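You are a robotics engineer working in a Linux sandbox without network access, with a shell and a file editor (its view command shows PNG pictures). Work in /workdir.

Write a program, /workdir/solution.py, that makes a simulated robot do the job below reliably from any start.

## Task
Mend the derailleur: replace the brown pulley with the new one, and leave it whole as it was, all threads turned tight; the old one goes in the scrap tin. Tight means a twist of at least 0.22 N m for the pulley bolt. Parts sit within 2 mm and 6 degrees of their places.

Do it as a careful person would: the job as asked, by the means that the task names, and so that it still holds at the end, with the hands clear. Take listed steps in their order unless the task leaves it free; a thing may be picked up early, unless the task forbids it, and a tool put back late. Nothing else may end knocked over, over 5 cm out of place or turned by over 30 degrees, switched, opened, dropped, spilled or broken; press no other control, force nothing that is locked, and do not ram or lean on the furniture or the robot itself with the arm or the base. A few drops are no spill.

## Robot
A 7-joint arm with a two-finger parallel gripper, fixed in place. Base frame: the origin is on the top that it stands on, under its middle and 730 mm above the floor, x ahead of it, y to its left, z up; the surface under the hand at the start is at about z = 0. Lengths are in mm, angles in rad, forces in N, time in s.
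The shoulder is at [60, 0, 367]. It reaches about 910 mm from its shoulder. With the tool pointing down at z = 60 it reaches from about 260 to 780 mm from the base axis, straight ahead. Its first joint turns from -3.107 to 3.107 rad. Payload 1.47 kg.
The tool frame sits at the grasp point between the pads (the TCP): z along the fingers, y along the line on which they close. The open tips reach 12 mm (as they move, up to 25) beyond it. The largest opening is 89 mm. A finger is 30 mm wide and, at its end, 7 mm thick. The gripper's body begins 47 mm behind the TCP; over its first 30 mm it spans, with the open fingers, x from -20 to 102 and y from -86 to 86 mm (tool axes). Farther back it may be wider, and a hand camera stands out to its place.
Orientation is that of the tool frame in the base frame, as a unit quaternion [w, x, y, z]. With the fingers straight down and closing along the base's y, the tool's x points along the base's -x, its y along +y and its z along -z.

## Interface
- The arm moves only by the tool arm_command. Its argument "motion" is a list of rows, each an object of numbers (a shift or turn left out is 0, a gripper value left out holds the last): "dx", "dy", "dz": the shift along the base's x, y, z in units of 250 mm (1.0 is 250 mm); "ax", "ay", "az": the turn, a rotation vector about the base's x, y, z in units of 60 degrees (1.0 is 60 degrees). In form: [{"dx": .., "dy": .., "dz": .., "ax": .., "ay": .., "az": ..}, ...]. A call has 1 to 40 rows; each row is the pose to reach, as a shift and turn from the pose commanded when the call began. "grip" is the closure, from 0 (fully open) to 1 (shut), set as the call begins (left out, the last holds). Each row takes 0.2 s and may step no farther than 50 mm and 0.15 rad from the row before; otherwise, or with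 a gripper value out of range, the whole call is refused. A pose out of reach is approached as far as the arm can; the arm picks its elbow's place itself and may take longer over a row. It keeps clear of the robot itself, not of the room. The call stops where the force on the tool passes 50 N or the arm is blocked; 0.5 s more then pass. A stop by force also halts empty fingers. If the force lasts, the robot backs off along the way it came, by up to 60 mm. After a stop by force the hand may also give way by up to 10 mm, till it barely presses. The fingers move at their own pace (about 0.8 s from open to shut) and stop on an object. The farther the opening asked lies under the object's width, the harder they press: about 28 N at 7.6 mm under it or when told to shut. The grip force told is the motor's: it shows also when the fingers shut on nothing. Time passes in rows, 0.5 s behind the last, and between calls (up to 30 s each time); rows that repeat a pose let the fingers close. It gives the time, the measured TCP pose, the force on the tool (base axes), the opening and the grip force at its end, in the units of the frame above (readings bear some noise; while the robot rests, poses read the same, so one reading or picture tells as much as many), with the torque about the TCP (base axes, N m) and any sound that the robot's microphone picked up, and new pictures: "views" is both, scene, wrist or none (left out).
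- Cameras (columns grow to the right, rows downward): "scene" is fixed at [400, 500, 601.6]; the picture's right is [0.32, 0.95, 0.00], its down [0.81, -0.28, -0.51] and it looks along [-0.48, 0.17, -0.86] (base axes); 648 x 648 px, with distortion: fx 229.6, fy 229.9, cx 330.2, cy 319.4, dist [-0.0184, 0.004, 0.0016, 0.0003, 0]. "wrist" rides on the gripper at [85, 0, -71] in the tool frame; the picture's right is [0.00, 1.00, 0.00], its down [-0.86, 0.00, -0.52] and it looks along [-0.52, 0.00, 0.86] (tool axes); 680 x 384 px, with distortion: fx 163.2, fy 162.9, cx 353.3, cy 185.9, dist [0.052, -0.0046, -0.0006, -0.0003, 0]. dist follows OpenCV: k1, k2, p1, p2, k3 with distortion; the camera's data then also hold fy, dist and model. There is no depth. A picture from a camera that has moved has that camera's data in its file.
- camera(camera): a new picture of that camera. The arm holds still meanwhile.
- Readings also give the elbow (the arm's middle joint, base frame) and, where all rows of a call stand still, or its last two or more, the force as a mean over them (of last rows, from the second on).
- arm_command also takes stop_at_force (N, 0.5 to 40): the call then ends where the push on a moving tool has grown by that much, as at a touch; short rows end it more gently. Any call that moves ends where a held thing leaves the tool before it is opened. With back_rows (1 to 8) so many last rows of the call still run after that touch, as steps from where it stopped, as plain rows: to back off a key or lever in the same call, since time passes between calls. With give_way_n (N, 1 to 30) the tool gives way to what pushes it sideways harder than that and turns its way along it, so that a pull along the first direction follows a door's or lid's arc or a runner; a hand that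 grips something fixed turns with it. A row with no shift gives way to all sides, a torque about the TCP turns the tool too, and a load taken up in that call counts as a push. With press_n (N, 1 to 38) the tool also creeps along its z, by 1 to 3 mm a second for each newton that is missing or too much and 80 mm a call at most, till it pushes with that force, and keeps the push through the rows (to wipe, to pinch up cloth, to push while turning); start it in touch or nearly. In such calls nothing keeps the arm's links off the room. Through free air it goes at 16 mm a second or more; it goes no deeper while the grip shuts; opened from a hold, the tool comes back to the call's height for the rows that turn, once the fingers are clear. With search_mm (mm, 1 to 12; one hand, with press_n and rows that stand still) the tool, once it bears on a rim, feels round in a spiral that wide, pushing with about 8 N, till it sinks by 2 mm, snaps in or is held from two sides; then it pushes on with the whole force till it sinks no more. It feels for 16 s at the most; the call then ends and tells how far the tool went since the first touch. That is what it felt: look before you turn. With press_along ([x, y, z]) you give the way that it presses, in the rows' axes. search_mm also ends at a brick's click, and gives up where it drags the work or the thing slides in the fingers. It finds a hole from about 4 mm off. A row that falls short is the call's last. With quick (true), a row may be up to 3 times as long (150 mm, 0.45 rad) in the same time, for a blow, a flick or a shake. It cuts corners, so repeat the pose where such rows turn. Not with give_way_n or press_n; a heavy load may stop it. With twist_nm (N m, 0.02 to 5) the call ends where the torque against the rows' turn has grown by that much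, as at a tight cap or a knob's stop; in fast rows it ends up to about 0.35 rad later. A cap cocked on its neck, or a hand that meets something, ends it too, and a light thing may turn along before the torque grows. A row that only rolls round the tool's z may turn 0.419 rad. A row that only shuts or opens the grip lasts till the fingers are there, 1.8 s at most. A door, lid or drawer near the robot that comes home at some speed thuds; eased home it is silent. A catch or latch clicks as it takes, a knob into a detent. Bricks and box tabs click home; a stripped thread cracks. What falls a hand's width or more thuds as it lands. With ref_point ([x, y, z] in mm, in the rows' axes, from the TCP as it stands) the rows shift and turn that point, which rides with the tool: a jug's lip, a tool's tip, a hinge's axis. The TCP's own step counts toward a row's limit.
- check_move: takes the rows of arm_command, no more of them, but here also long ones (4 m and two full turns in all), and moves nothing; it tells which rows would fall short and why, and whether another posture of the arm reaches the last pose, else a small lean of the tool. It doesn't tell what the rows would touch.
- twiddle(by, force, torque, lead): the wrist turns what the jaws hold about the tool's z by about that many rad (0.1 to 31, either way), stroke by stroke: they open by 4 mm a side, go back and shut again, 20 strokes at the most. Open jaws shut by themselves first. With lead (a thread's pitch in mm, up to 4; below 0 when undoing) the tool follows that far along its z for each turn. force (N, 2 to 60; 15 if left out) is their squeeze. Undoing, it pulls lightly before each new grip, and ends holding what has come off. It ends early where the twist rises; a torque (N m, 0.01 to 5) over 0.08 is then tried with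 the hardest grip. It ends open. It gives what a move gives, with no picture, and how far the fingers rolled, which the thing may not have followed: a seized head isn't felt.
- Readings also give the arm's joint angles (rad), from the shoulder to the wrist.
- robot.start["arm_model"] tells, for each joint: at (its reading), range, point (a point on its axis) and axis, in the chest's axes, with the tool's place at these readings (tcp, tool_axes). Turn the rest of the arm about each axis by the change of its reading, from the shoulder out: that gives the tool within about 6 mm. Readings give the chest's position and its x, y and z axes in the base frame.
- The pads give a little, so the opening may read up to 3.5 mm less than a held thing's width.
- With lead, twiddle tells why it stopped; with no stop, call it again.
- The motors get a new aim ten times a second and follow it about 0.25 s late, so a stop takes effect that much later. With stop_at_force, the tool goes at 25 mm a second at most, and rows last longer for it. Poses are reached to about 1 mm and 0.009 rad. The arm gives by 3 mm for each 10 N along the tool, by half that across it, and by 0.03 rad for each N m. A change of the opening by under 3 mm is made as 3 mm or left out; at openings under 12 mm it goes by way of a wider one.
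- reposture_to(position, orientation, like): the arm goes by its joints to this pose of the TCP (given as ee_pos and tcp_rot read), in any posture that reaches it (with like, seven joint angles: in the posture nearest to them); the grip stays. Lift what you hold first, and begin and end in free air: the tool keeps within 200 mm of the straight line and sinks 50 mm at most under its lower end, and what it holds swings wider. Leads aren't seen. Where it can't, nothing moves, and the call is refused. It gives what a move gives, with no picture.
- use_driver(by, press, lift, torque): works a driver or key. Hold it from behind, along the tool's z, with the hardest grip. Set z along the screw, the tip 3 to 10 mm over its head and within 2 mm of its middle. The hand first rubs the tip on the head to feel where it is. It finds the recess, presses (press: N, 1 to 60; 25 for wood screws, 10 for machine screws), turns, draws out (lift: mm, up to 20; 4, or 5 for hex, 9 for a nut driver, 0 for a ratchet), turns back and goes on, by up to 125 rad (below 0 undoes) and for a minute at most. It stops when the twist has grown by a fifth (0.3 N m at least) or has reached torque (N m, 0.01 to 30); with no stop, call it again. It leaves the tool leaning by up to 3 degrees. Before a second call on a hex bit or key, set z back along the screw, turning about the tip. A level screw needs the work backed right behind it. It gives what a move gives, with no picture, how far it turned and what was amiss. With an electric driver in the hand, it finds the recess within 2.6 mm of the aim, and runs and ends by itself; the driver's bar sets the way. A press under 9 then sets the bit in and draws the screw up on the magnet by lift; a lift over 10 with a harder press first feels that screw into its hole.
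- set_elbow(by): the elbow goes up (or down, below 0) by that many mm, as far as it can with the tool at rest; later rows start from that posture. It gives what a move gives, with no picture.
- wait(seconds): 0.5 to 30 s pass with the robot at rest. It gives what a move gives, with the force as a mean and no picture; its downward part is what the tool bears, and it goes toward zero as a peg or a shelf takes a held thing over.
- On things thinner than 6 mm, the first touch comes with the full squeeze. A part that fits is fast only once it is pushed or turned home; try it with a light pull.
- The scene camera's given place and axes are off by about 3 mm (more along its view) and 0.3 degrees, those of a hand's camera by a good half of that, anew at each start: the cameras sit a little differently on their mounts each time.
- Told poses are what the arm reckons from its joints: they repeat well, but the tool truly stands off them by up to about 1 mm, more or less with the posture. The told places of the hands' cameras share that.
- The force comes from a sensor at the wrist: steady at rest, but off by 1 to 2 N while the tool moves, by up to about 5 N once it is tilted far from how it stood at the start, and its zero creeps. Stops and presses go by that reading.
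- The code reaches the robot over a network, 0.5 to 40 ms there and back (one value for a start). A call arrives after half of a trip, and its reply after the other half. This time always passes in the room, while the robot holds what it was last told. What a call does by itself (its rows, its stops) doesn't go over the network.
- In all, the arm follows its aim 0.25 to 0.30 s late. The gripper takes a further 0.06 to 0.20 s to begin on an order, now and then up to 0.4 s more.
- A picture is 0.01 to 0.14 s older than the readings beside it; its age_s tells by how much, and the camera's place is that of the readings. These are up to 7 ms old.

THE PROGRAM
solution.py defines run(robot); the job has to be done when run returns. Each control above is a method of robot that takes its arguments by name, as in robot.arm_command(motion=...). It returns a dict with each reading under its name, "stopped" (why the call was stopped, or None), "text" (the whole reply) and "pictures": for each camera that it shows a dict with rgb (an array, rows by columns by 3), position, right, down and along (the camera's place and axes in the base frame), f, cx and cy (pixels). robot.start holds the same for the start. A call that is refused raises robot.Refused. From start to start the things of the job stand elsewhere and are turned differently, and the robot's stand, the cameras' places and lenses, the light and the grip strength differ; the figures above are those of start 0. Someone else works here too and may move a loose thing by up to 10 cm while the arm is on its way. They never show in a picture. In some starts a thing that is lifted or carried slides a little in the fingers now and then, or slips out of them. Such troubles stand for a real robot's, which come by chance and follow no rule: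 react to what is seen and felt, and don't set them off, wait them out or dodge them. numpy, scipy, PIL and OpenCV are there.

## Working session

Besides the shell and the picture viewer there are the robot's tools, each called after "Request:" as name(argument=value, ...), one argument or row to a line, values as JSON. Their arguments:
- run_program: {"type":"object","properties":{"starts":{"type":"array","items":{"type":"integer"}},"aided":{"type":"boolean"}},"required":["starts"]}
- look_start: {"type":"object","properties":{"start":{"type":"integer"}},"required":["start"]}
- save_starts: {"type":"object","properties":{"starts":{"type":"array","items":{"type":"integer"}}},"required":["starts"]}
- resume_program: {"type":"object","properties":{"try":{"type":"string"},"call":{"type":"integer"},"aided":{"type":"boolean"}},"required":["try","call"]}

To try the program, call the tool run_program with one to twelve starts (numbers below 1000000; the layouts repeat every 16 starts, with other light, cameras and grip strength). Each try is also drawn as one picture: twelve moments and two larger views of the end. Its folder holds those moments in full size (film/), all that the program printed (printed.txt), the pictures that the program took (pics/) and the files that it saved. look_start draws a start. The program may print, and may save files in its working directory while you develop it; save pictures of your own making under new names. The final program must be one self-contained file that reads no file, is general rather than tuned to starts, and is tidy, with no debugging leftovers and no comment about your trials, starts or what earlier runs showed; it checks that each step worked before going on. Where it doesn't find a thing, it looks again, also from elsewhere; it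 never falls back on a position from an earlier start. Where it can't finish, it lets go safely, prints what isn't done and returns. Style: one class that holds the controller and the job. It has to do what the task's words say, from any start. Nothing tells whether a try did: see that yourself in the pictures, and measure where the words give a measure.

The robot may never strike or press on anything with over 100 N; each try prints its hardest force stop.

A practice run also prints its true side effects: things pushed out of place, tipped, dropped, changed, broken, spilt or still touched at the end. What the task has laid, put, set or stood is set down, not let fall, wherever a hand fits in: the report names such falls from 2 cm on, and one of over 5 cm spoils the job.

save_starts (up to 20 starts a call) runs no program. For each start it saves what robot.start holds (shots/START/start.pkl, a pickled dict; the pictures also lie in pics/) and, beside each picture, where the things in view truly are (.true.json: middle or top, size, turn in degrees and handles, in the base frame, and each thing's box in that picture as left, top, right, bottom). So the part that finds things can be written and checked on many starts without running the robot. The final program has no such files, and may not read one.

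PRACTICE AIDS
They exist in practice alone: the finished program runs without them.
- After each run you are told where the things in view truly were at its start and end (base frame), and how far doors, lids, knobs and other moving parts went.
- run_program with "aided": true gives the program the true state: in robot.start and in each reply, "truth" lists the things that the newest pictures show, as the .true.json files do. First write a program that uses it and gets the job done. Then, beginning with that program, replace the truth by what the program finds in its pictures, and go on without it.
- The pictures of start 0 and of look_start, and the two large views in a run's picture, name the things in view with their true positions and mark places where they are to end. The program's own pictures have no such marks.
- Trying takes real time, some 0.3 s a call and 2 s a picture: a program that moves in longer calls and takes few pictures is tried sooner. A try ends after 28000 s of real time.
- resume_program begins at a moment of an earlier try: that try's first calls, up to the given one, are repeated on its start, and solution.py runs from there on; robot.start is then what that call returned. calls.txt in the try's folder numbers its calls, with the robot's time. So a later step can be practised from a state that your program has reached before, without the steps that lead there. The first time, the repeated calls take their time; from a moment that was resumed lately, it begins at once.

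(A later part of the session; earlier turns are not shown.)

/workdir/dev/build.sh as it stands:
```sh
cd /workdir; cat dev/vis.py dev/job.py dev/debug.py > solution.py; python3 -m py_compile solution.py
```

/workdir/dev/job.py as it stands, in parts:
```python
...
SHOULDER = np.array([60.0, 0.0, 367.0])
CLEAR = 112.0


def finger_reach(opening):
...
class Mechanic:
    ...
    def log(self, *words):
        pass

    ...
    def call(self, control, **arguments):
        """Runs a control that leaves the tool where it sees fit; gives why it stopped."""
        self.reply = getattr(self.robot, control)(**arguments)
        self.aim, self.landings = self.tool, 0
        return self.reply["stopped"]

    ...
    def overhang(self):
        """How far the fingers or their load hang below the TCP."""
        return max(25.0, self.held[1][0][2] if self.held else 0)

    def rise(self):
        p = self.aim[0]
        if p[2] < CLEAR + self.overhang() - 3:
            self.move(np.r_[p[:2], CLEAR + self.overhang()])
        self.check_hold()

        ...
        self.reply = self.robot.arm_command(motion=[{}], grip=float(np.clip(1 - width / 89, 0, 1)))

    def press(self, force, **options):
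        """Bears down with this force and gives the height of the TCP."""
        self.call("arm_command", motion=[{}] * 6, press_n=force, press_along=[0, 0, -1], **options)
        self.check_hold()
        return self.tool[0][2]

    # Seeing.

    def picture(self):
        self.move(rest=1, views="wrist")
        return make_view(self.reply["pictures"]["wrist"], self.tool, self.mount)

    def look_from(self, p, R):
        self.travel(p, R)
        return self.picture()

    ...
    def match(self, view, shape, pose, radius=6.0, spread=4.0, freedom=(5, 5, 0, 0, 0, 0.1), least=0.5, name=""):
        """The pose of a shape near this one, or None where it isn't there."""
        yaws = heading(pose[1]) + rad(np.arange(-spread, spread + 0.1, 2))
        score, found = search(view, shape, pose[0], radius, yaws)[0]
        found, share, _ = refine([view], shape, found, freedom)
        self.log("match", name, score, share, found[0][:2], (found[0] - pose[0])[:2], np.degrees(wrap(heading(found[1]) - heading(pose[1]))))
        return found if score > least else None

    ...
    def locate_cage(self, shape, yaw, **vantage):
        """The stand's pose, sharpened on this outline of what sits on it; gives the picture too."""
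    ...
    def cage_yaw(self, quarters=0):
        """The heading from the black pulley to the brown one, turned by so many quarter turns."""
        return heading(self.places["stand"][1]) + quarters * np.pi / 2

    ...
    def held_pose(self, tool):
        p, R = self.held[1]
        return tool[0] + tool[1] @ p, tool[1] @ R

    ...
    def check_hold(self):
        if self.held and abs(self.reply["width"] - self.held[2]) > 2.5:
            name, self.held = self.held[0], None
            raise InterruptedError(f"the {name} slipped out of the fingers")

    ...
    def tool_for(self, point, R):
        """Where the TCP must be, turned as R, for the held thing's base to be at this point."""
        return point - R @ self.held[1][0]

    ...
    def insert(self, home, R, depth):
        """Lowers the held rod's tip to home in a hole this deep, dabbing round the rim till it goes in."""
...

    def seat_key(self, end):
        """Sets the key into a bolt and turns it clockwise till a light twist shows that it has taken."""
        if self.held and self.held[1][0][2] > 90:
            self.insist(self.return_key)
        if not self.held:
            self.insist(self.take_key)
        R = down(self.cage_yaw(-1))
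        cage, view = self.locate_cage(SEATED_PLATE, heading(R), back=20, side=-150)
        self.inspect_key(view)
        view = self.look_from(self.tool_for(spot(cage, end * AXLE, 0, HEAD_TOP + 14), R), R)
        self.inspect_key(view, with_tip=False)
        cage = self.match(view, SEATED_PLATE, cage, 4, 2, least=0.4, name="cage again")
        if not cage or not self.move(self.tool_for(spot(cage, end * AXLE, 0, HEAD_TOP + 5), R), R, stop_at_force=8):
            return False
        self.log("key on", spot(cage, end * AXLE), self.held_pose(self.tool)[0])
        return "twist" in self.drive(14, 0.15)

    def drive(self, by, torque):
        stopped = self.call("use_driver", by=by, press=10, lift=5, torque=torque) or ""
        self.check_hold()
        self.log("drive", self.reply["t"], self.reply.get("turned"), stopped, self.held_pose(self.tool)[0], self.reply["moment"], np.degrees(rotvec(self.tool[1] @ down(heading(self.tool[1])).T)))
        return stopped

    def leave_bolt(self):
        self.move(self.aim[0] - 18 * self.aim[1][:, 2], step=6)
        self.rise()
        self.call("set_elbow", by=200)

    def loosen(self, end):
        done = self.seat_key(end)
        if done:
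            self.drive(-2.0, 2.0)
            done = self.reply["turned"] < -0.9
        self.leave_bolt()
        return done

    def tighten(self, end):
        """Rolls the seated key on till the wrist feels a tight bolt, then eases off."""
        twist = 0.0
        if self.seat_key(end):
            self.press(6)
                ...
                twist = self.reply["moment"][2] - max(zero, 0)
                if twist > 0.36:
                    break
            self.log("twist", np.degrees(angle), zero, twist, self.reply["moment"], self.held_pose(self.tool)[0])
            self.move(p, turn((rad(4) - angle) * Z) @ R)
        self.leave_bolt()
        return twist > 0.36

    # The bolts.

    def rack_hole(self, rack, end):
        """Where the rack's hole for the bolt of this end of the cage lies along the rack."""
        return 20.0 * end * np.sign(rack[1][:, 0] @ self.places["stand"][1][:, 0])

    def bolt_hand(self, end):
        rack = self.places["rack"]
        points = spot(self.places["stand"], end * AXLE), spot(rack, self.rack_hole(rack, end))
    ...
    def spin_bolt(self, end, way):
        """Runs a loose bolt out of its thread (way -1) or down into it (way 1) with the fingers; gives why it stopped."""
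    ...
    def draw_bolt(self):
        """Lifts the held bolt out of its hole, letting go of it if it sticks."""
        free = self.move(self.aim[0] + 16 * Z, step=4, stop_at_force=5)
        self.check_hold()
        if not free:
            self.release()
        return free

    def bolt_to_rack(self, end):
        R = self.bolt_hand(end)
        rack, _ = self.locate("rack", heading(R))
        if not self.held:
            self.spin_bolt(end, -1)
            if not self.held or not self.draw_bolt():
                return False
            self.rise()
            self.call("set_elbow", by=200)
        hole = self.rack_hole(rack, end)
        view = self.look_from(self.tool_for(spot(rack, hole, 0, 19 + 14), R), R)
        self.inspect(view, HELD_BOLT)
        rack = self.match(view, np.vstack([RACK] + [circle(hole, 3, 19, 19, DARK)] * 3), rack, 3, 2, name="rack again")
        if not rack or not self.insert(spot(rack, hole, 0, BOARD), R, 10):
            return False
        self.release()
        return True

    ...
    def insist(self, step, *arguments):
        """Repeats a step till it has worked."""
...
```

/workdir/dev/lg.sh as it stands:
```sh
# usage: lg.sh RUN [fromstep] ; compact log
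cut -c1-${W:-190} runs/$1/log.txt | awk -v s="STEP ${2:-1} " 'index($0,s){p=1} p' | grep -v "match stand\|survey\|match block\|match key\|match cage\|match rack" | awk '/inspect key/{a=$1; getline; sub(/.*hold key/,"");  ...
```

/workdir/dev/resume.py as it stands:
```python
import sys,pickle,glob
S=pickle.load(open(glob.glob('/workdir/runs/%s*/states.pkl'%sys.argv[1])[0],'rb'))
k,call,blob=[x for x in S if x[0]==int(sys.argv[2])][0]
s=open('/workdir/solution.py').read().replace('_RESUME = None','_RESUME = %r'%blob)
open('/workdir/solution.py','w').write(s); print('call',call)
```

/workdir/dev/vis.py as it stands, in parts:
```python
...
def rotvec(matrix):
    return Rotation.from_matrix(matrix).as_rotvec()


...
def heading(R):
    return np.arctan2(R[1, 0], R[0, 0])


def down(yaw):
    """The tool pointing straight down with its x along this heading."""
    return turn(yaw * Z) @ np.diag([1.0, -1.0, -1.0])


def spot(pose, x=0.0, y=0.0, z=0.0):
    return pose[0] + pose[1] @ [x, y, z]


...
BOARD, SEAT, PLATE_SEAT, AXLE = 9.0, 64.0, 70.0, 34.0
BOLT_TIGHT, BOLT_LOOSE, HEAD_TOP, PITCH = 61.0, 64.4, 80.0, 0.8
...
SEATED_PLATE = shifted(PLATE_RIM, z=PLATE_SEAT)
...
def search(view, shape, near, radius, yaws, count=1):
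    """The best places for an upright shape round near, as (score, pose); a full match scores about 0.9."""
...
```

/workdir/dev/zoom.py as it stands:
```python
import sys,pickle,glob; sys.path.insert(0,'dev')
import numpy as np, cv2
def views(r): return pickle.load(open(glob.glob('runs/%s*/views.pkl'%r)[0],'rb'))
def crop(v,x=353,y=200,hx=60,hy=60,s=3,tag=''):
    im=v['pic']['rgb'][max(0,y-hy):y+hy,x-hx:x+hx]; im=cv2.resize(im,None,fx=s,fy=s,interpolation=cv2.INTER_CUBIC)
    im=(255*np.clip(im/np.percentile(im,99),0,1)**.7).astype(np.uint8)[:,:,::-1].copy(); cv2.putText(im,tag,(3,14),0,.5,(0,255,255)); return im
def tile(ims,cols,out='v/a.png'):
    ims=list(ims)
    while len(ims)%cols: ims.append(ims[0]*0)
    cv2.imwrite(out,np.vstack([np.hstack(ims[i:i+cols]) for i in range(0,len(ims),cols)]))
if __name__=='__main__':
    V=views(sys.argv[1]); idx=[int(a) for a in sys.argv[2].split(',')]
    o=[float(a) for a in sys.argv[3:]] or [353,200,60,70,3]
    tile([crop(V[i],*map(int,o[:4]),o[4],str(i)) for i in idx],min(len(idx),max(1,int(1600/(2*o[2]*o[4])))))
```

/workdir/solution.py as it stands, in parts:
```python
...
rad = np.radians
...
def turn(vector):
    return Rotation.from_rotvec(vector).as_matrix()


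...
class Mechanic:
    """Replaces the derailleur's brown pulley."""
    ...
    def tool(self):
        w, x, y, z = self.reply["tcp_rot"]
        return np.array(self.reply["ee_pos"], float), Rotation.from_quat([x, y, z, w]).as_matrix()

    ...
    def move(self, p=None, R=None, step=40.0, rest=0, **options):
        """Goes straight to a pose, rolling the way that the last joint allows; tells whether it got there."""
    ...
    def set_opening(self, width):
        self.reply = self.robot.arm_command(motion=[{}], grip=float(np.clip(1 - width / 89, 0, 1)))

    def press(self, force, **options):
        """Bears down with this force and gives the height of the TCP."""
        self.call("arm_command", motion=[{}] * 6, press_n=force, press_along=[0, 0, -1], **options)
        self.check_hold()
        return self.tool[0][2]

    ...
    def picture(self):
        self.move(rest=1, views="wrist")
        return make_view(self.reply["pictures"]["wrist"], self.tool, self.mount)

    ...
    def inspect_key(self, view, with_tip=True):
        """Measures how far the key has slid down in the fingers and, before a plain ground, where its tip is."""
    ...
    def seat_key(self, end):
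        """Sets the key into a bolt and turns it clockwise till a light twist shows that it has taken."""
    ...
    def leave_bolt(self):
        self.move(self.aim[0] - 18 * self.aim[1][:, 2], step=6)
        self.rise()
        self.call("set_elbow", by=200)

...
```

```bash
cd /workdir; W=150 sh dev/lg.sh 020_start44 1 | head -50; echo; W=170 sh dev/lg.sh 020_start55 1 | head -50
```

```text
18/5 === STEP 1 loosen [1.00] t 30.90
23/7 key lean [0.03 0.03 1.00] [83.3 670.6 94.7]
26/7 grasp key [0.02 -0.45 -0.41] [-0.28 -0.35 -0.21] 15.50 [-0.90 -0.40 0.30] 27.80
26/7    hold key [0.16 0.57 77.8] [-0.09 0.08 0.03]
30/8 key  [-0.00 0.23 79.2] [0.15 -0.03 0.03]
33/9 key  [-0.00 0.23 79.1] [0.15 -0.03 0.03]
34/9 key on [220.1 572.5 0.00] [219.9 572.5 84.1]
35/9 drive 72.50 0.00 the twist has grown [219.5 572.1 77.0] [-0.10 -0.08 0.19] [0.22 0.07 0.00]
36/9 drive 85.30 -1.99  [219.5 571.8 77.0] [0.14 -0.06 0.00] [-0.45 0.07 -0.00]
39/9 === STEP 2 loosen [-1.00] t 88.10
41/10 key  [-0.99 0.03 85.0] [0.27 -0.73 0.03]
45/11 key  [-0.98 0.04 84.6] [0.27 -0.73 0.03]
46/11 key on [268.0 524.6 0.00] [268.2 524.8 85.3]
47/11 drive 115.60 0.07 the twist has grown [267.2 524.1 77.0] [0.03 -0.05 0.15] [-0.14 0.44 -0.00]
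48/11 drive 128.20 -1.97  [268.4 523.6 77.7] [0.11 -0.08 0.00] [-1.14 -0.64 -0.01]
51/11 === STEP 3 return_key [] t 131.30
53/12 key  [-0.60 0.94 83.1] [-0.36 -0.47 0.03]
56/13 key  [-0.60 0.94 83.1] [-0.36 -0.47 0.03]
58/13 dab key [-0.89 0.50 32.1] [0.10 -2.80 4.40]
61/13 dab key [0.11 -0.40 19.1] [0.10 -0.10 -0.50]
64/13 dab key [0.11 -0.90 21.4] [0.00 -0.10 -0.60]
67/13 dab key [0.11 1.20 32.2] [0.40 -2.10 3.70]
70/13 dab key [-0.29 -0.70 20.6] [0.90 0.10 -0.20]
73/13 dab key [0.21 -0.60 20.5] [0.20 -0.20 -0.70]
76/13 dab key [-0.39 1.20 32.8] [0.10 -3.00 4.20]
79/13 dab key [-0.19 -1.00 23.6] [0.60 0.30 0.20]
82/13 dab key [1.01 -0.40 19.9] [0.10 -0.20 -1.00]
85/13 dab key [-1.49 0.80 32.7] [0.10 -2.70 4.00]
88/13 dab key [1.01 -0.60 32.8] [0.00 -2.20 4.20]
91/13 dab key [0.51 1.80 32.4] [0.30 -3.00 3.80]
94/13 dab key [-1.79 -1.30 32.2] [0.90 -0.90 3.70]
97/13 dab key [1.71 -0.90 29.7] [-1.80 1.40 0.70]
100/13 dab key [-0.49 1.20 31.8] [0.70 -0.60 0.40]
103/13 dab key [-0.19 -1.20 30.7] [1.00 0.50 2.90]
106/13 dab key [1.71 0.20 17.2] [0.30 -0.30 -0.80]
109/13 dab key [-3.19 1.20 32.6] [0.30 -2.70 4.30]
112/13 dab key [2.21 -2.50 32.6] [0.20 -2.50 4.20]
115/13 RETRY return_key
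118/14 key  [-0.56 0.21 83.9] [0.16 -0.44 0.03]
121/15 key  [-0.56 0.21 83.4] [0.16 -0.44 0.03]
123/15 dab key [0.42 -0.40 23.9] [0.50 -0.20 -0.70]
126/15 dab key [-0.88 1.20 32.4] [0.70 -1.70 3.40]
129/15 dab key [0.32 -1.00 21.8] [-0.30 0.20 0.10]
132/15 dab key [0.52 0.70 30.5] [0.30 -2.80 3.50]
135/15 dab key [-0.68 -0.10 16.9] [0.50 -0.40 -0.80]
138/15 dab key [1.42 -0.60 32.4] [0.80 -1.50 3.80]
141/15 dab key [-0.48 1.70 32.5] [0.70 -2.70 4.10]
144/15 dab key [-0.58 -2.10 22.2] [1.40 1.60 -0.20]
147/15 dab key [1.32 0.20 32.5] [0.90 -2.00 3.90]
150/15 dab key [-1.48 0.80 32.4] [1.60 -0.30 2.90]

18/5 === STEP 1 loosen [1.00] t 33.40
23/7 key lean [0.03 0.03 1.00] [153.2 600.0 94.5]
26/7 grasp key [0.26 0.50 -0.09] [0.16 0.50 -0.19] 15.60 [-0.40 -0.30 0.30] 24.80
26/7    hold key [-0.39 -0.66 77.8] [0.14 -0.11 -0.09]
30/8 key  [-0.77 -0.83 90.3] [0.24 -0.37 -0.09]
34/9 key  [-0.77 -0.83 89.5] [0.24 -0.37 -0.09]
35/9 key on [290.1 501.6 0.00] [290.1 501.7 85.7]
36/9 drive 76.10 0.00 the twist has grown [289.7 502.2 78.5] [0.00 0.00 0.20] [1.23 -0.08 0.01]
37/9 drive 88.70 -1.97  [290.2 499.9 78.7] [0.08 -0.06 -0.01] [-1.38 1.60 0.02]
40/9 === STEP 2 loosen [-1.00] t 91.40
42/10 key  [-0.55 -0.88 100.2] [0.25 -0.17 -0.09]
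46/11 key  [-0.55 -0.89 100.4] [0.25 -0.17 -0.09]
47/11 key on [338.3 453.9 0.00] [338.4 453.6 84.7]
48/11 drive 155.10 0.00 the bit has found no recess [343.4 453.3 85.2] [-0.13 0.03 0.00] [-0.47 -0.66 0.00]
51/11 RETRY loosen
53/12 key  [0.28 -0.37 105.5] [-0.13 0.44 -0.09]
57/13 key  [0.34 -0.35 112.7] [-0.13 0.44 -0.09]
59/13 dab key [-0.95 0.85 30.9] [-0.20 -1.90 5.10]
62/13 dab key [-0.75 0.75 30.7] [0.30 -1.20 3.20]
65/13 dab key [0.85 -1.45 20.7] [0.00 -0.30 -0.60]
68/13 dab key [0.55 1.35 30.3] [0.20 -2.30 4.50]
71/13 dab key [-0.85 -0.65 30.7] [-0.10 -1.90 3.10]
74/13 dab key [1.25 -1.05 20.9] [-0.50 -0.20 -0.20]
77/13 dab key [-1.05 1.25 30.9] [0.30 -2.10 3.60]
80/13 dab key [-0.85 -0.35 30.7] [0.00 -1.50 3.30]
83/13 dab key [1.45 -0.55 20.5] [-0.30 -0.10 -0.50]
86/13 dab key [-1.55 0.95 30.9] [0.30 -1.70 3.80]
89/13 dab key [1.25 -1.55 20.6] [-0.40 0.00 0.00]
92/13 dab key [-0.05 1.95 31.0] [0.30 -0.70 3.20]
95/13 dab key [-1.55 -1.75 30.7] [-0.10 -1.00 3.40]
98/13 dab key [1.95 -0.35 31.1] [0.20 -0.70 3.00]
101/13 dab key [-1.45 1.75 31.0] [-0.60 -1.40 3.60]
104/13 dab key [0.25 -2.45 31.0] [0.30 -2.30 3.50]
107/13 dab key [1.25 1.45 30.4] [0.70 -2.10 3.60]
110/13 dab key [-2.05 0.35 30.9] [0.20 -1.90 3.40]
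113/13 dab key [1.45 -1.85 30.8] [0.20 -1.80 4.40]
116/13    STOP arm_command stopped in row 1: the held thing left the tool [151.4 600.8 167.3] [0.10 -0.50 -0.30] 0.00
116/13 RETRY return_key
117/13 SLIP the key slipped out of the fingers [151.2 600.3 224.8]
```

```bash
cd /workdir; W=190 sh dev/lg.sh 020_start58 1 | head -70;  grep -h -A3 -B3 SLIP runs/020_start53/log.txt | cut -c1-150
```

```text
18/5 === STEP 1 loosen [1.00] t 31.40
23/7 key lean [0.03 0.02 1.00] [154.7 527.9 94.6]
26/7 grasp key [0.01 -0.49 -0.11] [0.01 -0.39 -0.01] 15.70 [0.30 0.20 0.30] 20.20
26/7    hold key [0.37 0.11 78.0] [0.12 0.06 0.13]
30/8 key  [-0.12 0.65 77.9] [-0.27 -0.28 0.13]
33/9 key  [-0.11 0.65 77.5] [-0.27 -0.28 0.13]
34/9 key on [290.9 430.1 0.00] [291.0 429.0 84.5]
35/9 drive 73.40 0.00 the twist has grown [290.8 428.9 77.7] [-0.10 0.06 0.15] [-1.05 0.26 0.01]
36/9 drive 81.60 -0.05 the grip bears no more twist [291.6 429.5 77.4] [0.02 -0.05 -0.01] [-1.18 0.02 0.01]
39/9 RETRY loosen
41/10 key  [-0.05 0.24 76.9] [0.02 -0.24 0.13]
44/11 key  [-0.06 0.24 79.1] [0.02 -0.24 0.13]
45/11 key on [290.9 430.1 0.00] [290.2 429.9 85.0]
46/11 drive 100.10 0.00 the twist has grown [291.0 430.1 78.3] [0.00 -0.05 0.00] [-1.40 0.46 0.01]
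47/11 drive 108.00 -0.05 the grip bears no more twist [291.4 430.2 78.1] [-0.01 0.00 -0.01] [-0.88 0.18 0.00]
50/11 RETRY loosen
52/12 key  [-0.32 0.12 79.0] [0.10 -0.42 0.13]
55/13 key  [-0.31 0.12 78.7] [0.10 -0.42 0.13]
56/13 key on [291.2 430.0 0.00] [291.6 430.0 84.7]
57/13 drive 131.10 0.07 the twist has grown [290.8 430.4 78.7] [0.03 -0.02 -0.01] [-0.37 0.74 0.00]
58/13 drive 138.70 -0.05 the grip bears no more twist [290.7 430.6 78.5] [0.00 0.01 -0.01] [-0.80 0.92 0.01]
61/13 RETRY loosen
63/14 key  [-0.51 0.47 79.0] [-0.14 -0.56 0.12]
66/15 key  [-0.51 0.47 78.7] [-0.14 -0.56 0.12]
67/15 key on [291.0 429.9 0.00] [291.1 429.6 85.3]
68/15 drive 159.80 0.07 the twist has grown [290.7 430.7 78.5] [-0.03 -0.01 -0.01] [-0.45 0.14 0.00]
69/15 drive 173.50 -1.97  [291.3 430.2 78.6] [0.01 0.02 -0.01] [-0.74 -1.16 0.01]
72/15 === STEP 2 loosen [-1.00] t 176.50
74/16 key  [-0.31 0.78 78.2] [-0.36 -0.42 0.12]
77/17 key  [-0.31 0.78 78.7] [-0.36 -0.42 0.12]
78/17 key on [339.2 382.1 0.00] [339.4 382.1 84.7]
79/17 drive 203.70 0.00 the twist has grown [339.1 381.7 78.0] [-0.01 0.03 0.10] [-0.62 0.76 0.00]
80/17 drive 211.90 -0.05 the grip bears no more twist [340.8 383.5 77.8] [0.03 -0.02 -0.01] [-0.21 0.15 -0.00]
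83/17 RETRY loosen
85/18 key  [-1.73 0.46 78.0] [-0.14 -1.43 0.13]
88/19 key  [-1.71 0.46 77.0] [-0.14 -1.43 0.13]
89/19 key on [339.3 382.2 0.00] [338.4 382.7 84.8]
90/19 drive 230.60 0.00 the twist has grown [339.4 382.5 79.6] [0.07 -0.02 -0.01] [-0.50 0.67 -0.00]
91/19 drive 238.50 -0.05 the grip bears no more twist [339.4 382.7 79.4] [-0.03 -0.04 -0.01] [-0.67 0.29 0.00]
94/19 RETRY loosen
96/20 key  [-1.61 0.57 77.4] [-0.21 -1.35 0.13]
99/21 key  [-1.62 0.57 77.8] [-0.21 -1.35 0.13]
100/21 key on [339.3 382.5 0.00] [339.0 382.4 85.3]
101/21 drive 260.10 0.07 the twist has grown [339.3 382.6 79.8] [0.08 -0.02 0.01] [-0.59 0.27 0.00]
102/21 drive 268.10 -0.05 the grip bears no more twist [340.0 382.7 78.4] [0.02 0.01 -0.01] [-0.32 0.61 -0.00]
105/21 RETRY loosen
107/22 key  [-1.69 0.35 77.1] [-0.06 -1.42 0.13]
110/23 key  [-1.71 0.35 77.8] [-0.06 -1.42 0.13]
111/23 key on [339.6 382.5 0.00] [339.6 382.3 84.8]
112/23 drive 290.90 0.00 the twist has grown [339.7 382.8 78.8] [0.08 -0.05 -0.01] [-0.90 0.76 0.00]
113/23 drive 300.00 -0.05 the grip bears no more twist [340.1 383.2 78.3] [0.04 -0.01 -0.01] [-0.07 0.61 -0.00]
116/23 RETRY loosen
118/24 key  [-2.12 0.47 76.8] [-0.15 -1.73 0.13]
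121/25 key  [-2.13 0.47 77.0] [-0.15 -1.73 0.13]
122/25 key on [339.3 382.5 0.00] [338.8 382.6 85.1]
123/25 drive 318.80 0.00 the twist has grown [339.5 382.6 80.7] [0.10 0.00 -0.01] [-0.82 0.92 0.00]
124/25 drive 329.40 -0.07 the grip bears no more twist [339.9 382.9 79.0] [0.09 -0.07 -0.02] [-0.78 0.22 0.00]
127/25 RETRY loosen
129/26 key  [-2.23 0.18 77.2] [0.06 -1.79 0.13]
132/27 key  [-2.22 0.18 77.2] [0.06 -1.79 0.13]
133/27 key on [339.4 382.4 0.00] [339.6 382.5 85.1]
134/27 drive 381.90 8.08 it turns freely and follows no thread [347.3 378.1 81.3] [0.05 -0.05 0.00] [-1.71 0.20 -0.00]
137/27 RETRY loosen
```

```bash
cd /workdir; cat > dev/slides.py <<'E'
import sys,re,glob
for f in sorted(sum((glob.glob('runs/%s*/log.txt'%a) for a in sys.argv[1:]),[]),key=lambda f:(int(f.split('start')[1].split('/')[0]),f)):
    out=[];last=None;F=''
    for l in open(f):
        m=re.search(r'grasp key .* (\S+)$',l)
        if m: out.append('|'); F=m[1]; last=None
        m=re.search(r'hold key \[\S+ \S+ (\S+)\]',l)
        if m:
            z=float(m[1]); out.append('%d'%round(z) if last is None else ('.' if abs(z-last)<2 else '%+d'%round(z-last))); last=z if last is None or abs(z-last)>=2 else last
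        if ' drive ' in l: out.append('d')
        if 'SLIP' in l: out.append('SLIP')
        if 'no more twist' in l: out.append('!')
    print(f[5:16],F,''.join(o if len(o)<2 else ' '+o+' ' for o in out)[:150])
E
python3 dev/slides.py 017 020
```

```text
017_start32 27.30 | 84 ..dd..dd..
017_start35 24.20 | 84 ..dd +7 .dd!..dd..
017_start36 27.90 | 84 ..dd..dd..
020_start37 27.80 | 78 ..dd..dd............
017_start38 27.20 | 84 ..dd..dd. -2 
017_start39 27.70 | 83 ..dd..dd..| 84 ..d..d +5  +6 d +12 .d +6 .....
020_start39 28.10 | 78 ..dd +8 .dd -2 ..... +4 . +2 . +5 .
017_start41 28.10 | 84 ..dd..dd..
017_start43 25.90 | 84 ..dd..d..dd..
017_start44 28.40 | 84 ..dd..dd..
020_start44 27.80 | 78 ..dd +7 .dd........ +2 ...
017_start46 25.40 | 84 ..dd..dd..
017_start47 28.60 | 84 . -2 dd..dd +4 .
017_start48 28.30 | 83 ..dd +3 .dd..
017_start49 27.40 | 83 ..dd -2 .dd..
020_start50 27.40 | 78 ..dd. +3 dd............
020_start51 27.70 | 78 ..dd..d..dd............
020_start52 28.00 | 77 ..dd +4 .dd............
020_start53 28.00 | 78 ..dd +2 .d +4 .dd. +5 ..........
020_start54 23.00 | 78 ..dd!..dd..dd! -2 .d..dd............
020_start55 24.80 | 78  +12 .dd +10 .d +5  +7  SLIP 
020_start56 27.80 | 78 ..dd..dd............
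020_start57 26.10 | 77  +8 .dd..dd +3 . -2 .........
020_start58 20.20 | 78 ..dd!..dd!..dd!..dd..dd!..dd!..dd!..dd!..dd!..d
```

```bash
cd /workdir; grep -h "grasp key" runs/0*/log.txt | awk '{print $NF}' | sort -n | uniq -c | tr '\n' ' '; echo; grep -l "no more twist" runs/0*/log.txt; grep -h " twist " runs/0*/log.txt | grep -v drive | cut -c1-100 | head -20
```

```text
      1 0.20]       1 20.20       1 23.00       1 23.60       1 24.20       1 24.80       1 25.40       1 25.90       1 26.10       1 27.10       2 27.20       1 27.30       2 27.40       3 27.70       4 27.80       3 27.90       5 28.00       4 28.10       2 28.20       2 28.30       1 28.40       1 28.60 
runs/016_start32/log.txt
runs/016_start38/log.txt
runs/016_start42/log.txt
runs/017_start35/log.txt
runs/020_start54/log.txt
runs/020_start58/log.txt
299/57 twist 7 0.01 0.37 [-0.16 0.06 0.38]
325/62 twist 8 0.02 0.45 [-0.02 -0.07 0.47]
521/83 twist 18.00 -0.03 0.44 [-0.16 -0.06 0.44] [292.2 507.9 80.7]
```

```bash
cd /workdir; cat > dev/exp.py <<'E'


def _exp(self):
    self.__dict__.update(pickle.loads(_RESUME)[1])
    for end in (1, -1):
        self.log("seat", self.seat_key(end))
        self.press(6)
        p, R = self.aim
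        self.log("zero", self.reply["moment"], self.reply["force"])
        for angle in np.arange(2, 41, 2):
            self.move(p, turn(rad(angle) * Z) @ R, rest=1)
            self.log("roll", angle, self.reply["moment"], self.reply["force"], self.reply["width"], self.reply["finger_force"])
        self.log("z", self.tool[0], self.reply["force"])
        self.press(3)
        self.log("z", self.tool[0], self.reply["force"])
        self.set_opening(19.5)
        self.log("open", self.tool[0], self.reply["force"], self.reply["width"])
        self.picture()
        self.move(self.aim[0] + 8 * end * Z)
        self.picture()
        self.set_opening(0)
        self.log("shut", self.tool[0], self.reply["force"], self.reply["width"])
        p, R = self.held[1]
        self.held = "key", (p + 8 * end * Z, R), self.held[2]
        self.picture()
        self.leave_bolt()
    self.inspect_key(self.picture())


Mechanic.work = _exp
E
sh dev/build.sh; python3 dev/resume.py 020_start58 1; cat dev/exp.py >> solution.py
```

```text
call 18
```

Request:
resume_program(
  try="020_start58",
  call=18,
  aided=true,
)

```text
start 58: the program ran to its end; ended at 161 s after 87 calls; force stops 0; side effects: wm key is still touched; picture: runs/021_start58/film.png
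truly, at the start (base frame, mm): black pulley middle [339.0, 383.0, 68.0], turned 135.0 degrees; new pulley middle [265.0, 598.0, 23.0], turned 135.0 degrees; cage plate middle [315.0, 407.0, 77.0], turned 135.0 degrees; pulley bolt middle [339.0, 383.0, 70.0], turned 135.0 degrees; pulley bolt middle [290.0, 431.0, 70.0], turned 135.0 degrees; brown pulley middle [290.0, 431.0, 68.0], turned 135.0 degrees; scrap tin top [527.0, 308.0, 13.0], turned 135.0 degrees; clamped derailleur middle [320.0, 377.0, 38.0], turned 135.0 degrees; repair board middle [343.0, 435.0, 22.0], turned 135.0 degrees; tee handle hex key middle [153.0, 528.0, 58.0], turned 135.0 degrees; derailleur leaflet middle [271.0, 66.0, 133.0], turned 120.0 degrees; scrap tin middle [527.0, 308.0, 21.0], turned 135.0 degrees
truly, at the end (base frame, mm): black pulley middle [340.0, 388.0, 68.0], turned 137.0 degrees; new pulley middle [265.0, 598.0, 23.0], turned 135.0 degrees; cage plate middle [315.0, 411.0, 77.0], turned 137.0 degrees; pulley bolt middle [340.0, 388.0, 70.0], turned 163.0 degrees; pulley bolt middle [290.0, 434.0, 70.0], turned 162.0 degrees; brown pulley middle [290.0, 434.0, 68.0], turned 137.0 degrees; scrap tin top [527.0, 308.0, 13.0], turned 135.0 degrees; tee handle hex key middle [337.0, 383.0, 148.0], turned 77.0 degrees; clamped derailleur middle [321.0, 381.0, 38.0], turned 137.0 degrees; repair board middle [343.0, 435.0, 22.0], turned 135.0 degrees; scrap tin middle [527.0, 308.0, 21.0], turned 135.0 degrees; derailleur leaflet middle [271.0, 66.0, 133.0], turned 120.0 degrees
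Done.
```

```bash
cd /workdir; grep -v "match" runs/021_start58/log.txt | cut -c1-130
```

```text
5/1 key lean [0.03 0.02 1.00] [154.7 528.0 94.6]
8/1 grasp key [-0.34 0.39 0.67] [-0.24 0.19 -0.33] 15.70 [0.00 0.10 -0.10] 19.60
8/1    hold key [-0.30 0.53 77.7] [-0.38 0.00 0.14]
12/2 inspect key 0.98 -0.50
12/2    hold key [-0.65 1.53 77.8] [-1.08 -0.25 0.14]
15/3 inspect key 0.86 -1.50
15/3    hold key [-0.65 1.52 77.5] [-1.08 -0.25 0.14]
16/3 key on [291.0 430.1 0.00] [291.4 430.1 84.3]
17/3 drive 70.60 0.00 the twist has grown [291.4 428.4 77.3] [-0.12 0.00 0.10] [-0.91 -0.18 0.00]
17/3 seat True
18/3 zero [-0.17 0.11 0.18] [-0.90 -3.30 4.90]
19/3 roll 2 [-0.28 0.11 0.00] [-1.90 -3.60 6.80] 15.70 20.30
20/3 roll 4 [-0.26 0.07 -0.01] [-1.60 -2.90 4.90] 15.70 19.70
21/3 roll 6 [-0.21 0.08 -0.01] [-1.00 -2.70 4.90] 15.70 20.10
22/3 roll 8 [-0.23 0.07 -0.02] [-1.10 -3.10 5.00] 15.70 19.70
23/3 roll 10 [-0.25 0.07 -0.03] [-1.10 -2.90 5.10] 15.70 20.00
24/3 roll 12 [-0.23 0.07 -0.02] [-1.00 -2.40 4.50] 15.70 19.90
25/3 roll 14 [-0.25 0.12 -0.02] [-1.20 -3.00 4.90] 15.70 19.80
26/3 roll 16 [-0.18 0.10 -0.11] [-1.50 -3.20 5.20] 15.70 19.60
27/3 roll 18 [-0.02 0.08 -0.33] [-2.00 -2.70 4.70] 15.70 19.70
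28/3 roll 20 [-0.02 0.05 -0.39] [-1.50 -3.00 4.80] 15.70 19.80
29/3 roll 22 [-0.01 0.12 -0.40] [-2.00 -2.60 4.90] 15.70 19.50
30/3 roll 24 [-0.03 0.06 -0.41] [-1.70 -2.90 4.90] 15.70 19.80
31/3 roll 26 [-0.05 0.10 -0.37] [-1.40 -2.70 4.90] 15.70 19.90
32/3 roll 28 [-0.06 0.06 -0.34] [-1.40 -2.70 4.90] 15.70 19.90
33/3 roll 30 [-0.09 0.04 -0.28] [-1.20 -2.70 4.90] 15.70 19.70
34/3 roll 32 [-0.08 0.04 -0.27] [-1.30 -2.70 5.00] 15.70 19.70
35/3 roll 34 [-0.10 0.09 -0.23] [-1.30 -2.50 4.80] 15.70 20.20
36/3 roll 36 [-0.09 0.08 -0.19] [-1.20 -2.60 4.90] 15.70 19.90
37/3 roll 38 [-0.14 0.12 -0.15] [-0.80 -2.30 4.90] 15.70 19.90
38/3 roll 40 [-0.12 0.09 -0.11] [-0.80 -2.60 4.80] 15.70 19.90
38/3 z [290.9 431.9 154.5] [-0.80 -2.60 4.80]
39/3 z [290.8 431.8 154.5] [-0.20 -1.00 0.70]
40/3 open [290.9 432.2 153.6] [-0.10 -0.30 0.40] 19.60
44/5 shut [291.0 432.2 162.2] [0.30 -0.10 0.20] 15.70
50/7 inspect key 0.98 -4.50
50/7    hold key [0.54 0.17 81.9] [-0.18 0.59 0.13]
53/8 inspect key 0.73 5.00
53/8    hold key [0.60 0.19 87.9] [-0.18 0.59 0.13]
54/8 key on [338.8 382.4 0.00] [338.2 382.2 84.8]
55/8 drive 127.90 0.00 the twist has grown [339.2 383.0 79.4] [0.04 -0.03 0.11] [0.80 -0.58 0.00]
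55/8 seat True
56/8 zero [-0.09 0.08 0.15] [-0.50 -0.70 5.60]
57/8 roll 2 [-0.08 0.12 -0.01] [-1.30 -1.90 6.20] 16.00 19.70
58/8 roll 4 [-0.06 0.14 -0.02] [-1.40 -1.20 6.40] 16.00 20.40
59/8 roll 6 [0.00 0.12 -0.03] [-0.70 -0.60 6.10] 16.00 20.40
60/8 roll 8 [-0.02 0.16 0.01] [-0.70 -1.20 6.00] 16.00 20.00
61/8 roll 10 [-0.03 0.04 -0.02] [-1.00 -0.70 5.70] 16.00 20.00
62/8 roll 12 [-0.02 0.00 -0.02] [0.20 -1.30 5.70] 16.00 19.40
63/8 roll 14 [-0.16 -0.01 -0.03] [-0.70 -1.90 6.30] 16.00 19.40
64/8 roll 16 [-0.17 0.08 -0.10] [-1.30 -1.40 6.30] 16.00 19.80
65/8 roll 18 [-0.11 0.00 -0.40] [-0.60 0.70 5.20] 16.00 20.00
66/8 roll 20 [-0.11 0.07 -0.41] [0.00 0.40 5.20] 16.00 19.50
67/8 roll 22 [-0.13 0.05 -0.42] [0.20 0.20 4.90] 16.00 19.40
68/8 roll 24 [-0.14 0.05 -0.38] [0.20 0.10 5.40] 16.00 19.60
69/8 roll 26 [-0.12 0.07 -0.35] [-0.90 0.60 5.00] 16.00 19.60
70/8 roll 28 [-0.11 0.05 -0.33] [-0.40 0.40 5.00] 16.00 20.00
71/8 roll 30 [-0.08 0.03 -0.29] [-0.40 0.00 5.00] 16.00 20.00
72/8 roll 32 [-0.12 0.03 -0.27] [-0.10 -0.10 5.10] 16.00 19.90
73/8 roll 34 [-0.07 0.05 -0.22] [0.30 -0.70 5.00] 16.00 19.90
74/8 roll 36 [-0.12 0.00 -0.17] [-0.10 -0.30 4.90] 16.00 19.80
75/8 roll 38 [-0.09 0.06 -0.15] [0.10 -0.30 4.90] 16.00 19.80
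76/8 roll 40 [-0.11 0.03 -0.11] [-0.30 -0.10 5.10] 16.00 20.00
76/8 z [338.5 382.1 167.4] [-0.30 -0.10 5.10]
77/8 z [338.4 381.3 167.4] [1.90 1.10 1.90]
78/8 open [337.7 381.4 165.7] [-0.10 -0.10 0.20] 19.60
82/10 shut [337.7 380.6 158.1] [0.30 -0.20 0.20] 15.70
87/12 inspect key 0.74 2.50
87/12    hold key [0.64 0.21 83.7] [-0.18 0.59 0.13]
```

```bash
cd /workdir; python3 - <<'E'
import re,glob,numpy as np,sys
sys.path.insert(0,'dev')
from zoom import *
for f in sorted(glob.glob('runs/020*/log.txt')):
    groups=[[]]
    for l in open(f):
        m=re.search(r'dab key \[(\S+) (\S+) (\S+)\]',l)
        if m: groups[-1].append([float(x) for x in m.groups()])
        if 'RETRY' in l and groups[-1]: groups.append([])
    print(f[5:16],end=' ')
    for g in groups[:4]:
        if not g: continue
        g=np.array(g); ok=g[:,2]<26
        print('| %s n=%d c=(%.1f %.1f)'%('IN ' if ok[0] else 'miss',ok.sum(),*(g[ok,:2].mean(0) if ok.any() else (9,9))),end=' ')
    print()
V=views('021_start58')
for i,v in enumerate(V):
    print(i,v['call'],[(t['centre'],t['yaw'],t['tilt']) for t in v['truth'] if 'clamped' in t['name'] or 'key' in t['name']])
E
```

```text
020_start37 | IN  n=9 c=(-0.0 -0.1) | IN  n=4 c=(-0.4 -0.4) | IN  n=3 c=(-0.8 -0.7) | IN  n=4 c=(-0.8 -0.4) 
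020_start39 | IN  n=9 c=(-0.0 -0.1) | IN  n=8 c=(-0.2 -0.4) | IN  n=9 c=(0.1 -0.4) | IN  n=8 c=(-0.4 -0.4) 
020_start44 | miss n=7 c=(0.4 -0.5) | IN  n=6 c=(-0.6 -0.8) | IN  n=7 c=(-0.2 -0.3) | IN  n=8 c=(-0.7 -0.6) 
020_start50 | IN  n=7 c=(-0.1 -0.3) | IN  n=6 c=(-0.4 -0.3) | IN  n=5 c=(-0.2 -0.6) | IN  n=7 c=(-0.1 -0.4) 
020_start51 | IN  n=7 c=(0.4 -0.6) | IN  n=8 c=(0.0 -0.4) | miss n=5 c=(0.0 -0.7) | miss n=4 c=(0.5 -0.5) 
020_start52 | IN  n=7 c=(-0.1 -0.5) | IN  n=4 c=(0.1 -0.6) | miss n=5 c=(0.8 -0.1) | IN  n=5 c=(-0.1 -0.3) 
020_start53 | IN  n=5 c=(-0.4 0.0) | IN  n=8 c=(-0.1 -0.4) | IN  n=8 c=(0.1 -0.3) | miss n=4 c=(0.3 -0.5) 
020_start54 | IN  n=5 c=(-0.4 0.0) | IN  n=10 c=(-0.1 -0.3) | IN  n=8 c=(-0.5 0.2) | IN  n=7 c=(-0.2 -0.2) 
020_start55 | miss n=4 c=(1.2 -1.1) 
020_start56 | miss n=4 c=(0.4 -0.2) | miss n=2 c=(-0.0 -1.1) | miss n=5 c=(0.6 -0.9) | IN  n=5 c=(0.1 -0.5) 
020_start57 | miss n=5 c=(-0.4 -0.6) | IN  n=6 c=(-0.0 -1.5) | miss n=6 c=(0.7 -1.1) | miss n=6 c=(-0.5 -1.0) 
020_start58 
0 2 [([153.0, 528.0, 58.0], 135.0, 2), ([320.0, 377.0, 38.0], 135.0, 0)]
1 5 [([153.0, 528.0, 58.0], 135.0, 2), ([320.0, 377.0, 38.0], 135.0, 0)]
2 12 [([195.0, 498.0, 157.0], 45.0, 1), ([320.0, 377.0, 38.0], 135.0, 0)]
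3 15 [([290.0, 432.0, 139.0], 45.0, 1), ([320.0, 377.0, 38.0], 135.0, 0)]
4 41 [([290.0, 432.0, 122.0], 74.0, 2), ([320.0, 377.0, 38.0], 135.0, 0)]
5 43 [([291.0, 431.0, 122.0], 75.0, 1), ([320.0, 377.0, 38.0], 135.0, 0)]
6 45 [([290.0, 431.0, 122.0], 76.0, 0), ([320.0, 377.0, 38.0], 135.0, 0)]
7 50 [([195.0, 497.0, 157.0], 45.0, 1), ([320.0, 377.0, 38.0], 135.0, 0)]
8 53 [([338.0, 382.0, 130.0], 45.0, 2), ([320.0, 377.0, 38.0], 135.0, 0)]
9 79 [([338.0, 383.0, 122.0], 76.0, 0), ([320.0, 377.0, 38.0], 135.0, 0)]
10 81 [([338.0, 383.0, 122.0], 76.0, 0), ([320.0, 377.0, 38.0], 135.0, 0)]
11 83 [([338.0, 383.0, 122.0], 77.0, 0), ([320.0, 377.0, 38.0], 135.0, 0)]
12 87 [([337.0, 383.0, 148.0], 77.0, 0), ([321.0, 381.0, 38.0], 137.0, 0)]
```

```bash
cd /workdir; python3 - <<'E'
s=open('dev/job.py').read()
def rep(a,b,new):
    global s
    i=s.index(a); j=s.index(b,i)
    s=s[:i]+new+s[j:]
def sub(a,b):
    global s
    assert s.count(a)==1,(a,s.count(a))
    s=s.replace(a,b)
rep("    def press(self","    # Seeing.",'''    def press(self, force, **options):
        """Goes down till the tool bears with this force and gives the height of the TCP."""
        for _ in range(5):
            before = self.tool[0][2]
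            self.call("arm_command", motion=[{}] * 6, press_n=force, press_along=[0, 0, -1], **options)
            self.check_hold()
            if options or before - self.tool[0][2] < 1.5 or self.reply["force"][2] > force / 2:
                break
        return self.tool[0][2]

''')
rep("    def seat_key(self","    # The bolts.",'''    def seat_key(self, end):
        """Sets the key into a bolt and turns it clockwise till a light twist shows that it has taken."""
        if not self.held:
            self.insist(self.take_key)
        R = down(self.cage_yaw(-1))
        cage, view = self.locate_cage(SEATED_PLATE, heading(R), back=20, side=-150)
        self.inspect_key(view)
        if self.overhang() > 94:
            self.insist(self.return_key)
            return False
        view = self.look_from(self.tool_for(spot(cage, end * AXLE, 0, HEAD_TOP + 14), R), R)
        self.inspect_key(view, with_tip=False)
        cage = self.match(view, SEATED_PLATE, cage, 4, 2, least=0.4, name="cage again")
        if not cage or not self.move(self.tool_for(spot(cage, end * AXLE, 0, HEAD_TOP + 5), R), R, stop_at_force=8):
            return False
        self.log("key on", spot(cage, end * AXLE), self.held_pose(self.tool)[0])
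        stopped = self.call("use_driver", by=14, press=10, lift=5, torque=0.15) or ""
        self.check_hold()
        self.log("drive", self.reply["t"], self.reply.get("turned"), stopped, self.held_pose(self.tool)[0], self.reply["moment"], np.degrees(rotvec(self.tool[1] @ down(heading(self.tool[1])).T)))
        return "twist" in stopped

    def roll_key(self, angle):
        """Rolls the seated key about its tip and gives the twist against it."""
        (p, R), tip, spin = self.aim, self.held_pose(self.aim)[0], turn(angle * Z)
        self.move(tip + spin @ (p - tip), spin @ R, rest=1)
        return -np.sign(angle) * self.reply["moment"][2]

    def leave_bolt(self):
        self.log("leave", self.reply["force"], self.reply["moment"])
        self.move(self.aim[0] - 18 * self.aim[1][:, 2], step=6)
        self.rise()
        self.call("set_elbow", by=200)

    def loosen(self, end):
        """Rolls the seated key back till the wrist has felt the bolt give."""
        twists = [0.0]
        if self.seat_key(end):
            self.press(6)
            while len(twists) < 20 and (max(twists) < 0.12 or max(twists[-3:]) > 0.07):
                twists.append(self.roll_key(rad(6)))
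            self.log("twists", twists)
            self.roll_key(rad(-6))
        self.leave_bolt()
        return max(twists) >= 0.12 and twists[-1] <= 0.07

    def tighten(self, end):
        """Rolls the seated key on till the wrist feels a tight bolt, then eases off."""
        twists = [0.0]
        if self.seat_key(end):
            self.press(6)
            while len(twists) < 35 and twists[-1] < TIGHT:
                twists.append(self.roll_key(rad(-1.5)))
            self.log("twists", twists)
            self.roll_key(rad(7))
        self.leave_bolt()
        return twists[-1] >= TIGHT

''')
sub("CLEAR = 112.0\n","CLEAR = 112.0\nTIGHT = 0.35\n")
sub('''            self.spin_bolt(end, -1)
            if not self.held or not self.draw_bolt():
''','''            if "too hard" in self.spin_bolt(end, -1):
                self.insist(self.loosen, end)
                self.insist(self.return_key)
            if not self.held or not self.draw_bolt():
''')
open('dev/job.py','w').write(s)
E
sh dev/build.sh; python3 dev/resume.py 020_start58 1
```

```text
call 18
```

Request:
resume_program(
  try="020_start58",
  call=18,
  aided=true,
)

```text
start 58: the program ran to its end; ended at 1016 s after 369 calls; force stops 0; side effects: none; picture: runs/022_start58/film.png
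truly, at the start (base frame, mm): black pulley middle [339.0, 383.0, 68.0], turned 135.0 degrees; new pulley middle [265.0, 598.0, 23.0], turned 135.0 degrees; cage plate middle [315.0, 407.0, 77.0], turned 135.0 degrees; pulley bolt middle [339.0, 383.0, 70.0], turned 135.0 degrees; pulley bolt middle [290.0, 431.0, 70.0], turned 135.0 degrees; brown pulley middle [290.0, 431.0, 68.0], turned 135.0 degrees; scrap tin top [527.0, 308.0, 13.0], turned 135.0 degrees; clamped derailleur middle [320.0, 377.0, 38.0], turned 135.0 degrees; repair board middle [343.0, 435.0, 22.0], turned 135.0 degrees; tee handle hex key middle [153.0, 528.0, 58.0], turned 135.0 degrees; derailleur leaflet middle [271.0, 66.0, 133.0], turned 120.0 degrees; scrap tin middle [527.0, 308.0, 21.0], turned 135.0 degrees
truly, at the end (base frame, mm): black pulley middle [339.0, 384.0, 68.0], turned 140.0 degrees; new pulley middle [291.0, 432.0, 68.0], turned 140.0 degrees; cage plate middle [315.0, 408.0, 77.0], turned 135.0 degrees; pulley bolt middle [292.0, 432.0, 70.0], turned 23.0 degrees; brown pulley middle [527.0, 308.0, 17.0], turned 36.0 degrees; scrap tin top [527.0, 308.0, 13.0], turned 135.0 degrees; tee handle hex key middle [152.0, 527.0, 58.0], turned 135.0 degrees; repair board middle [343.0, 435.0, 22.0], turned 135.0 degrees; clamped derailleur middle [321.0, 377.0, 38.0], turned 135.0 degrees
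Done.
```

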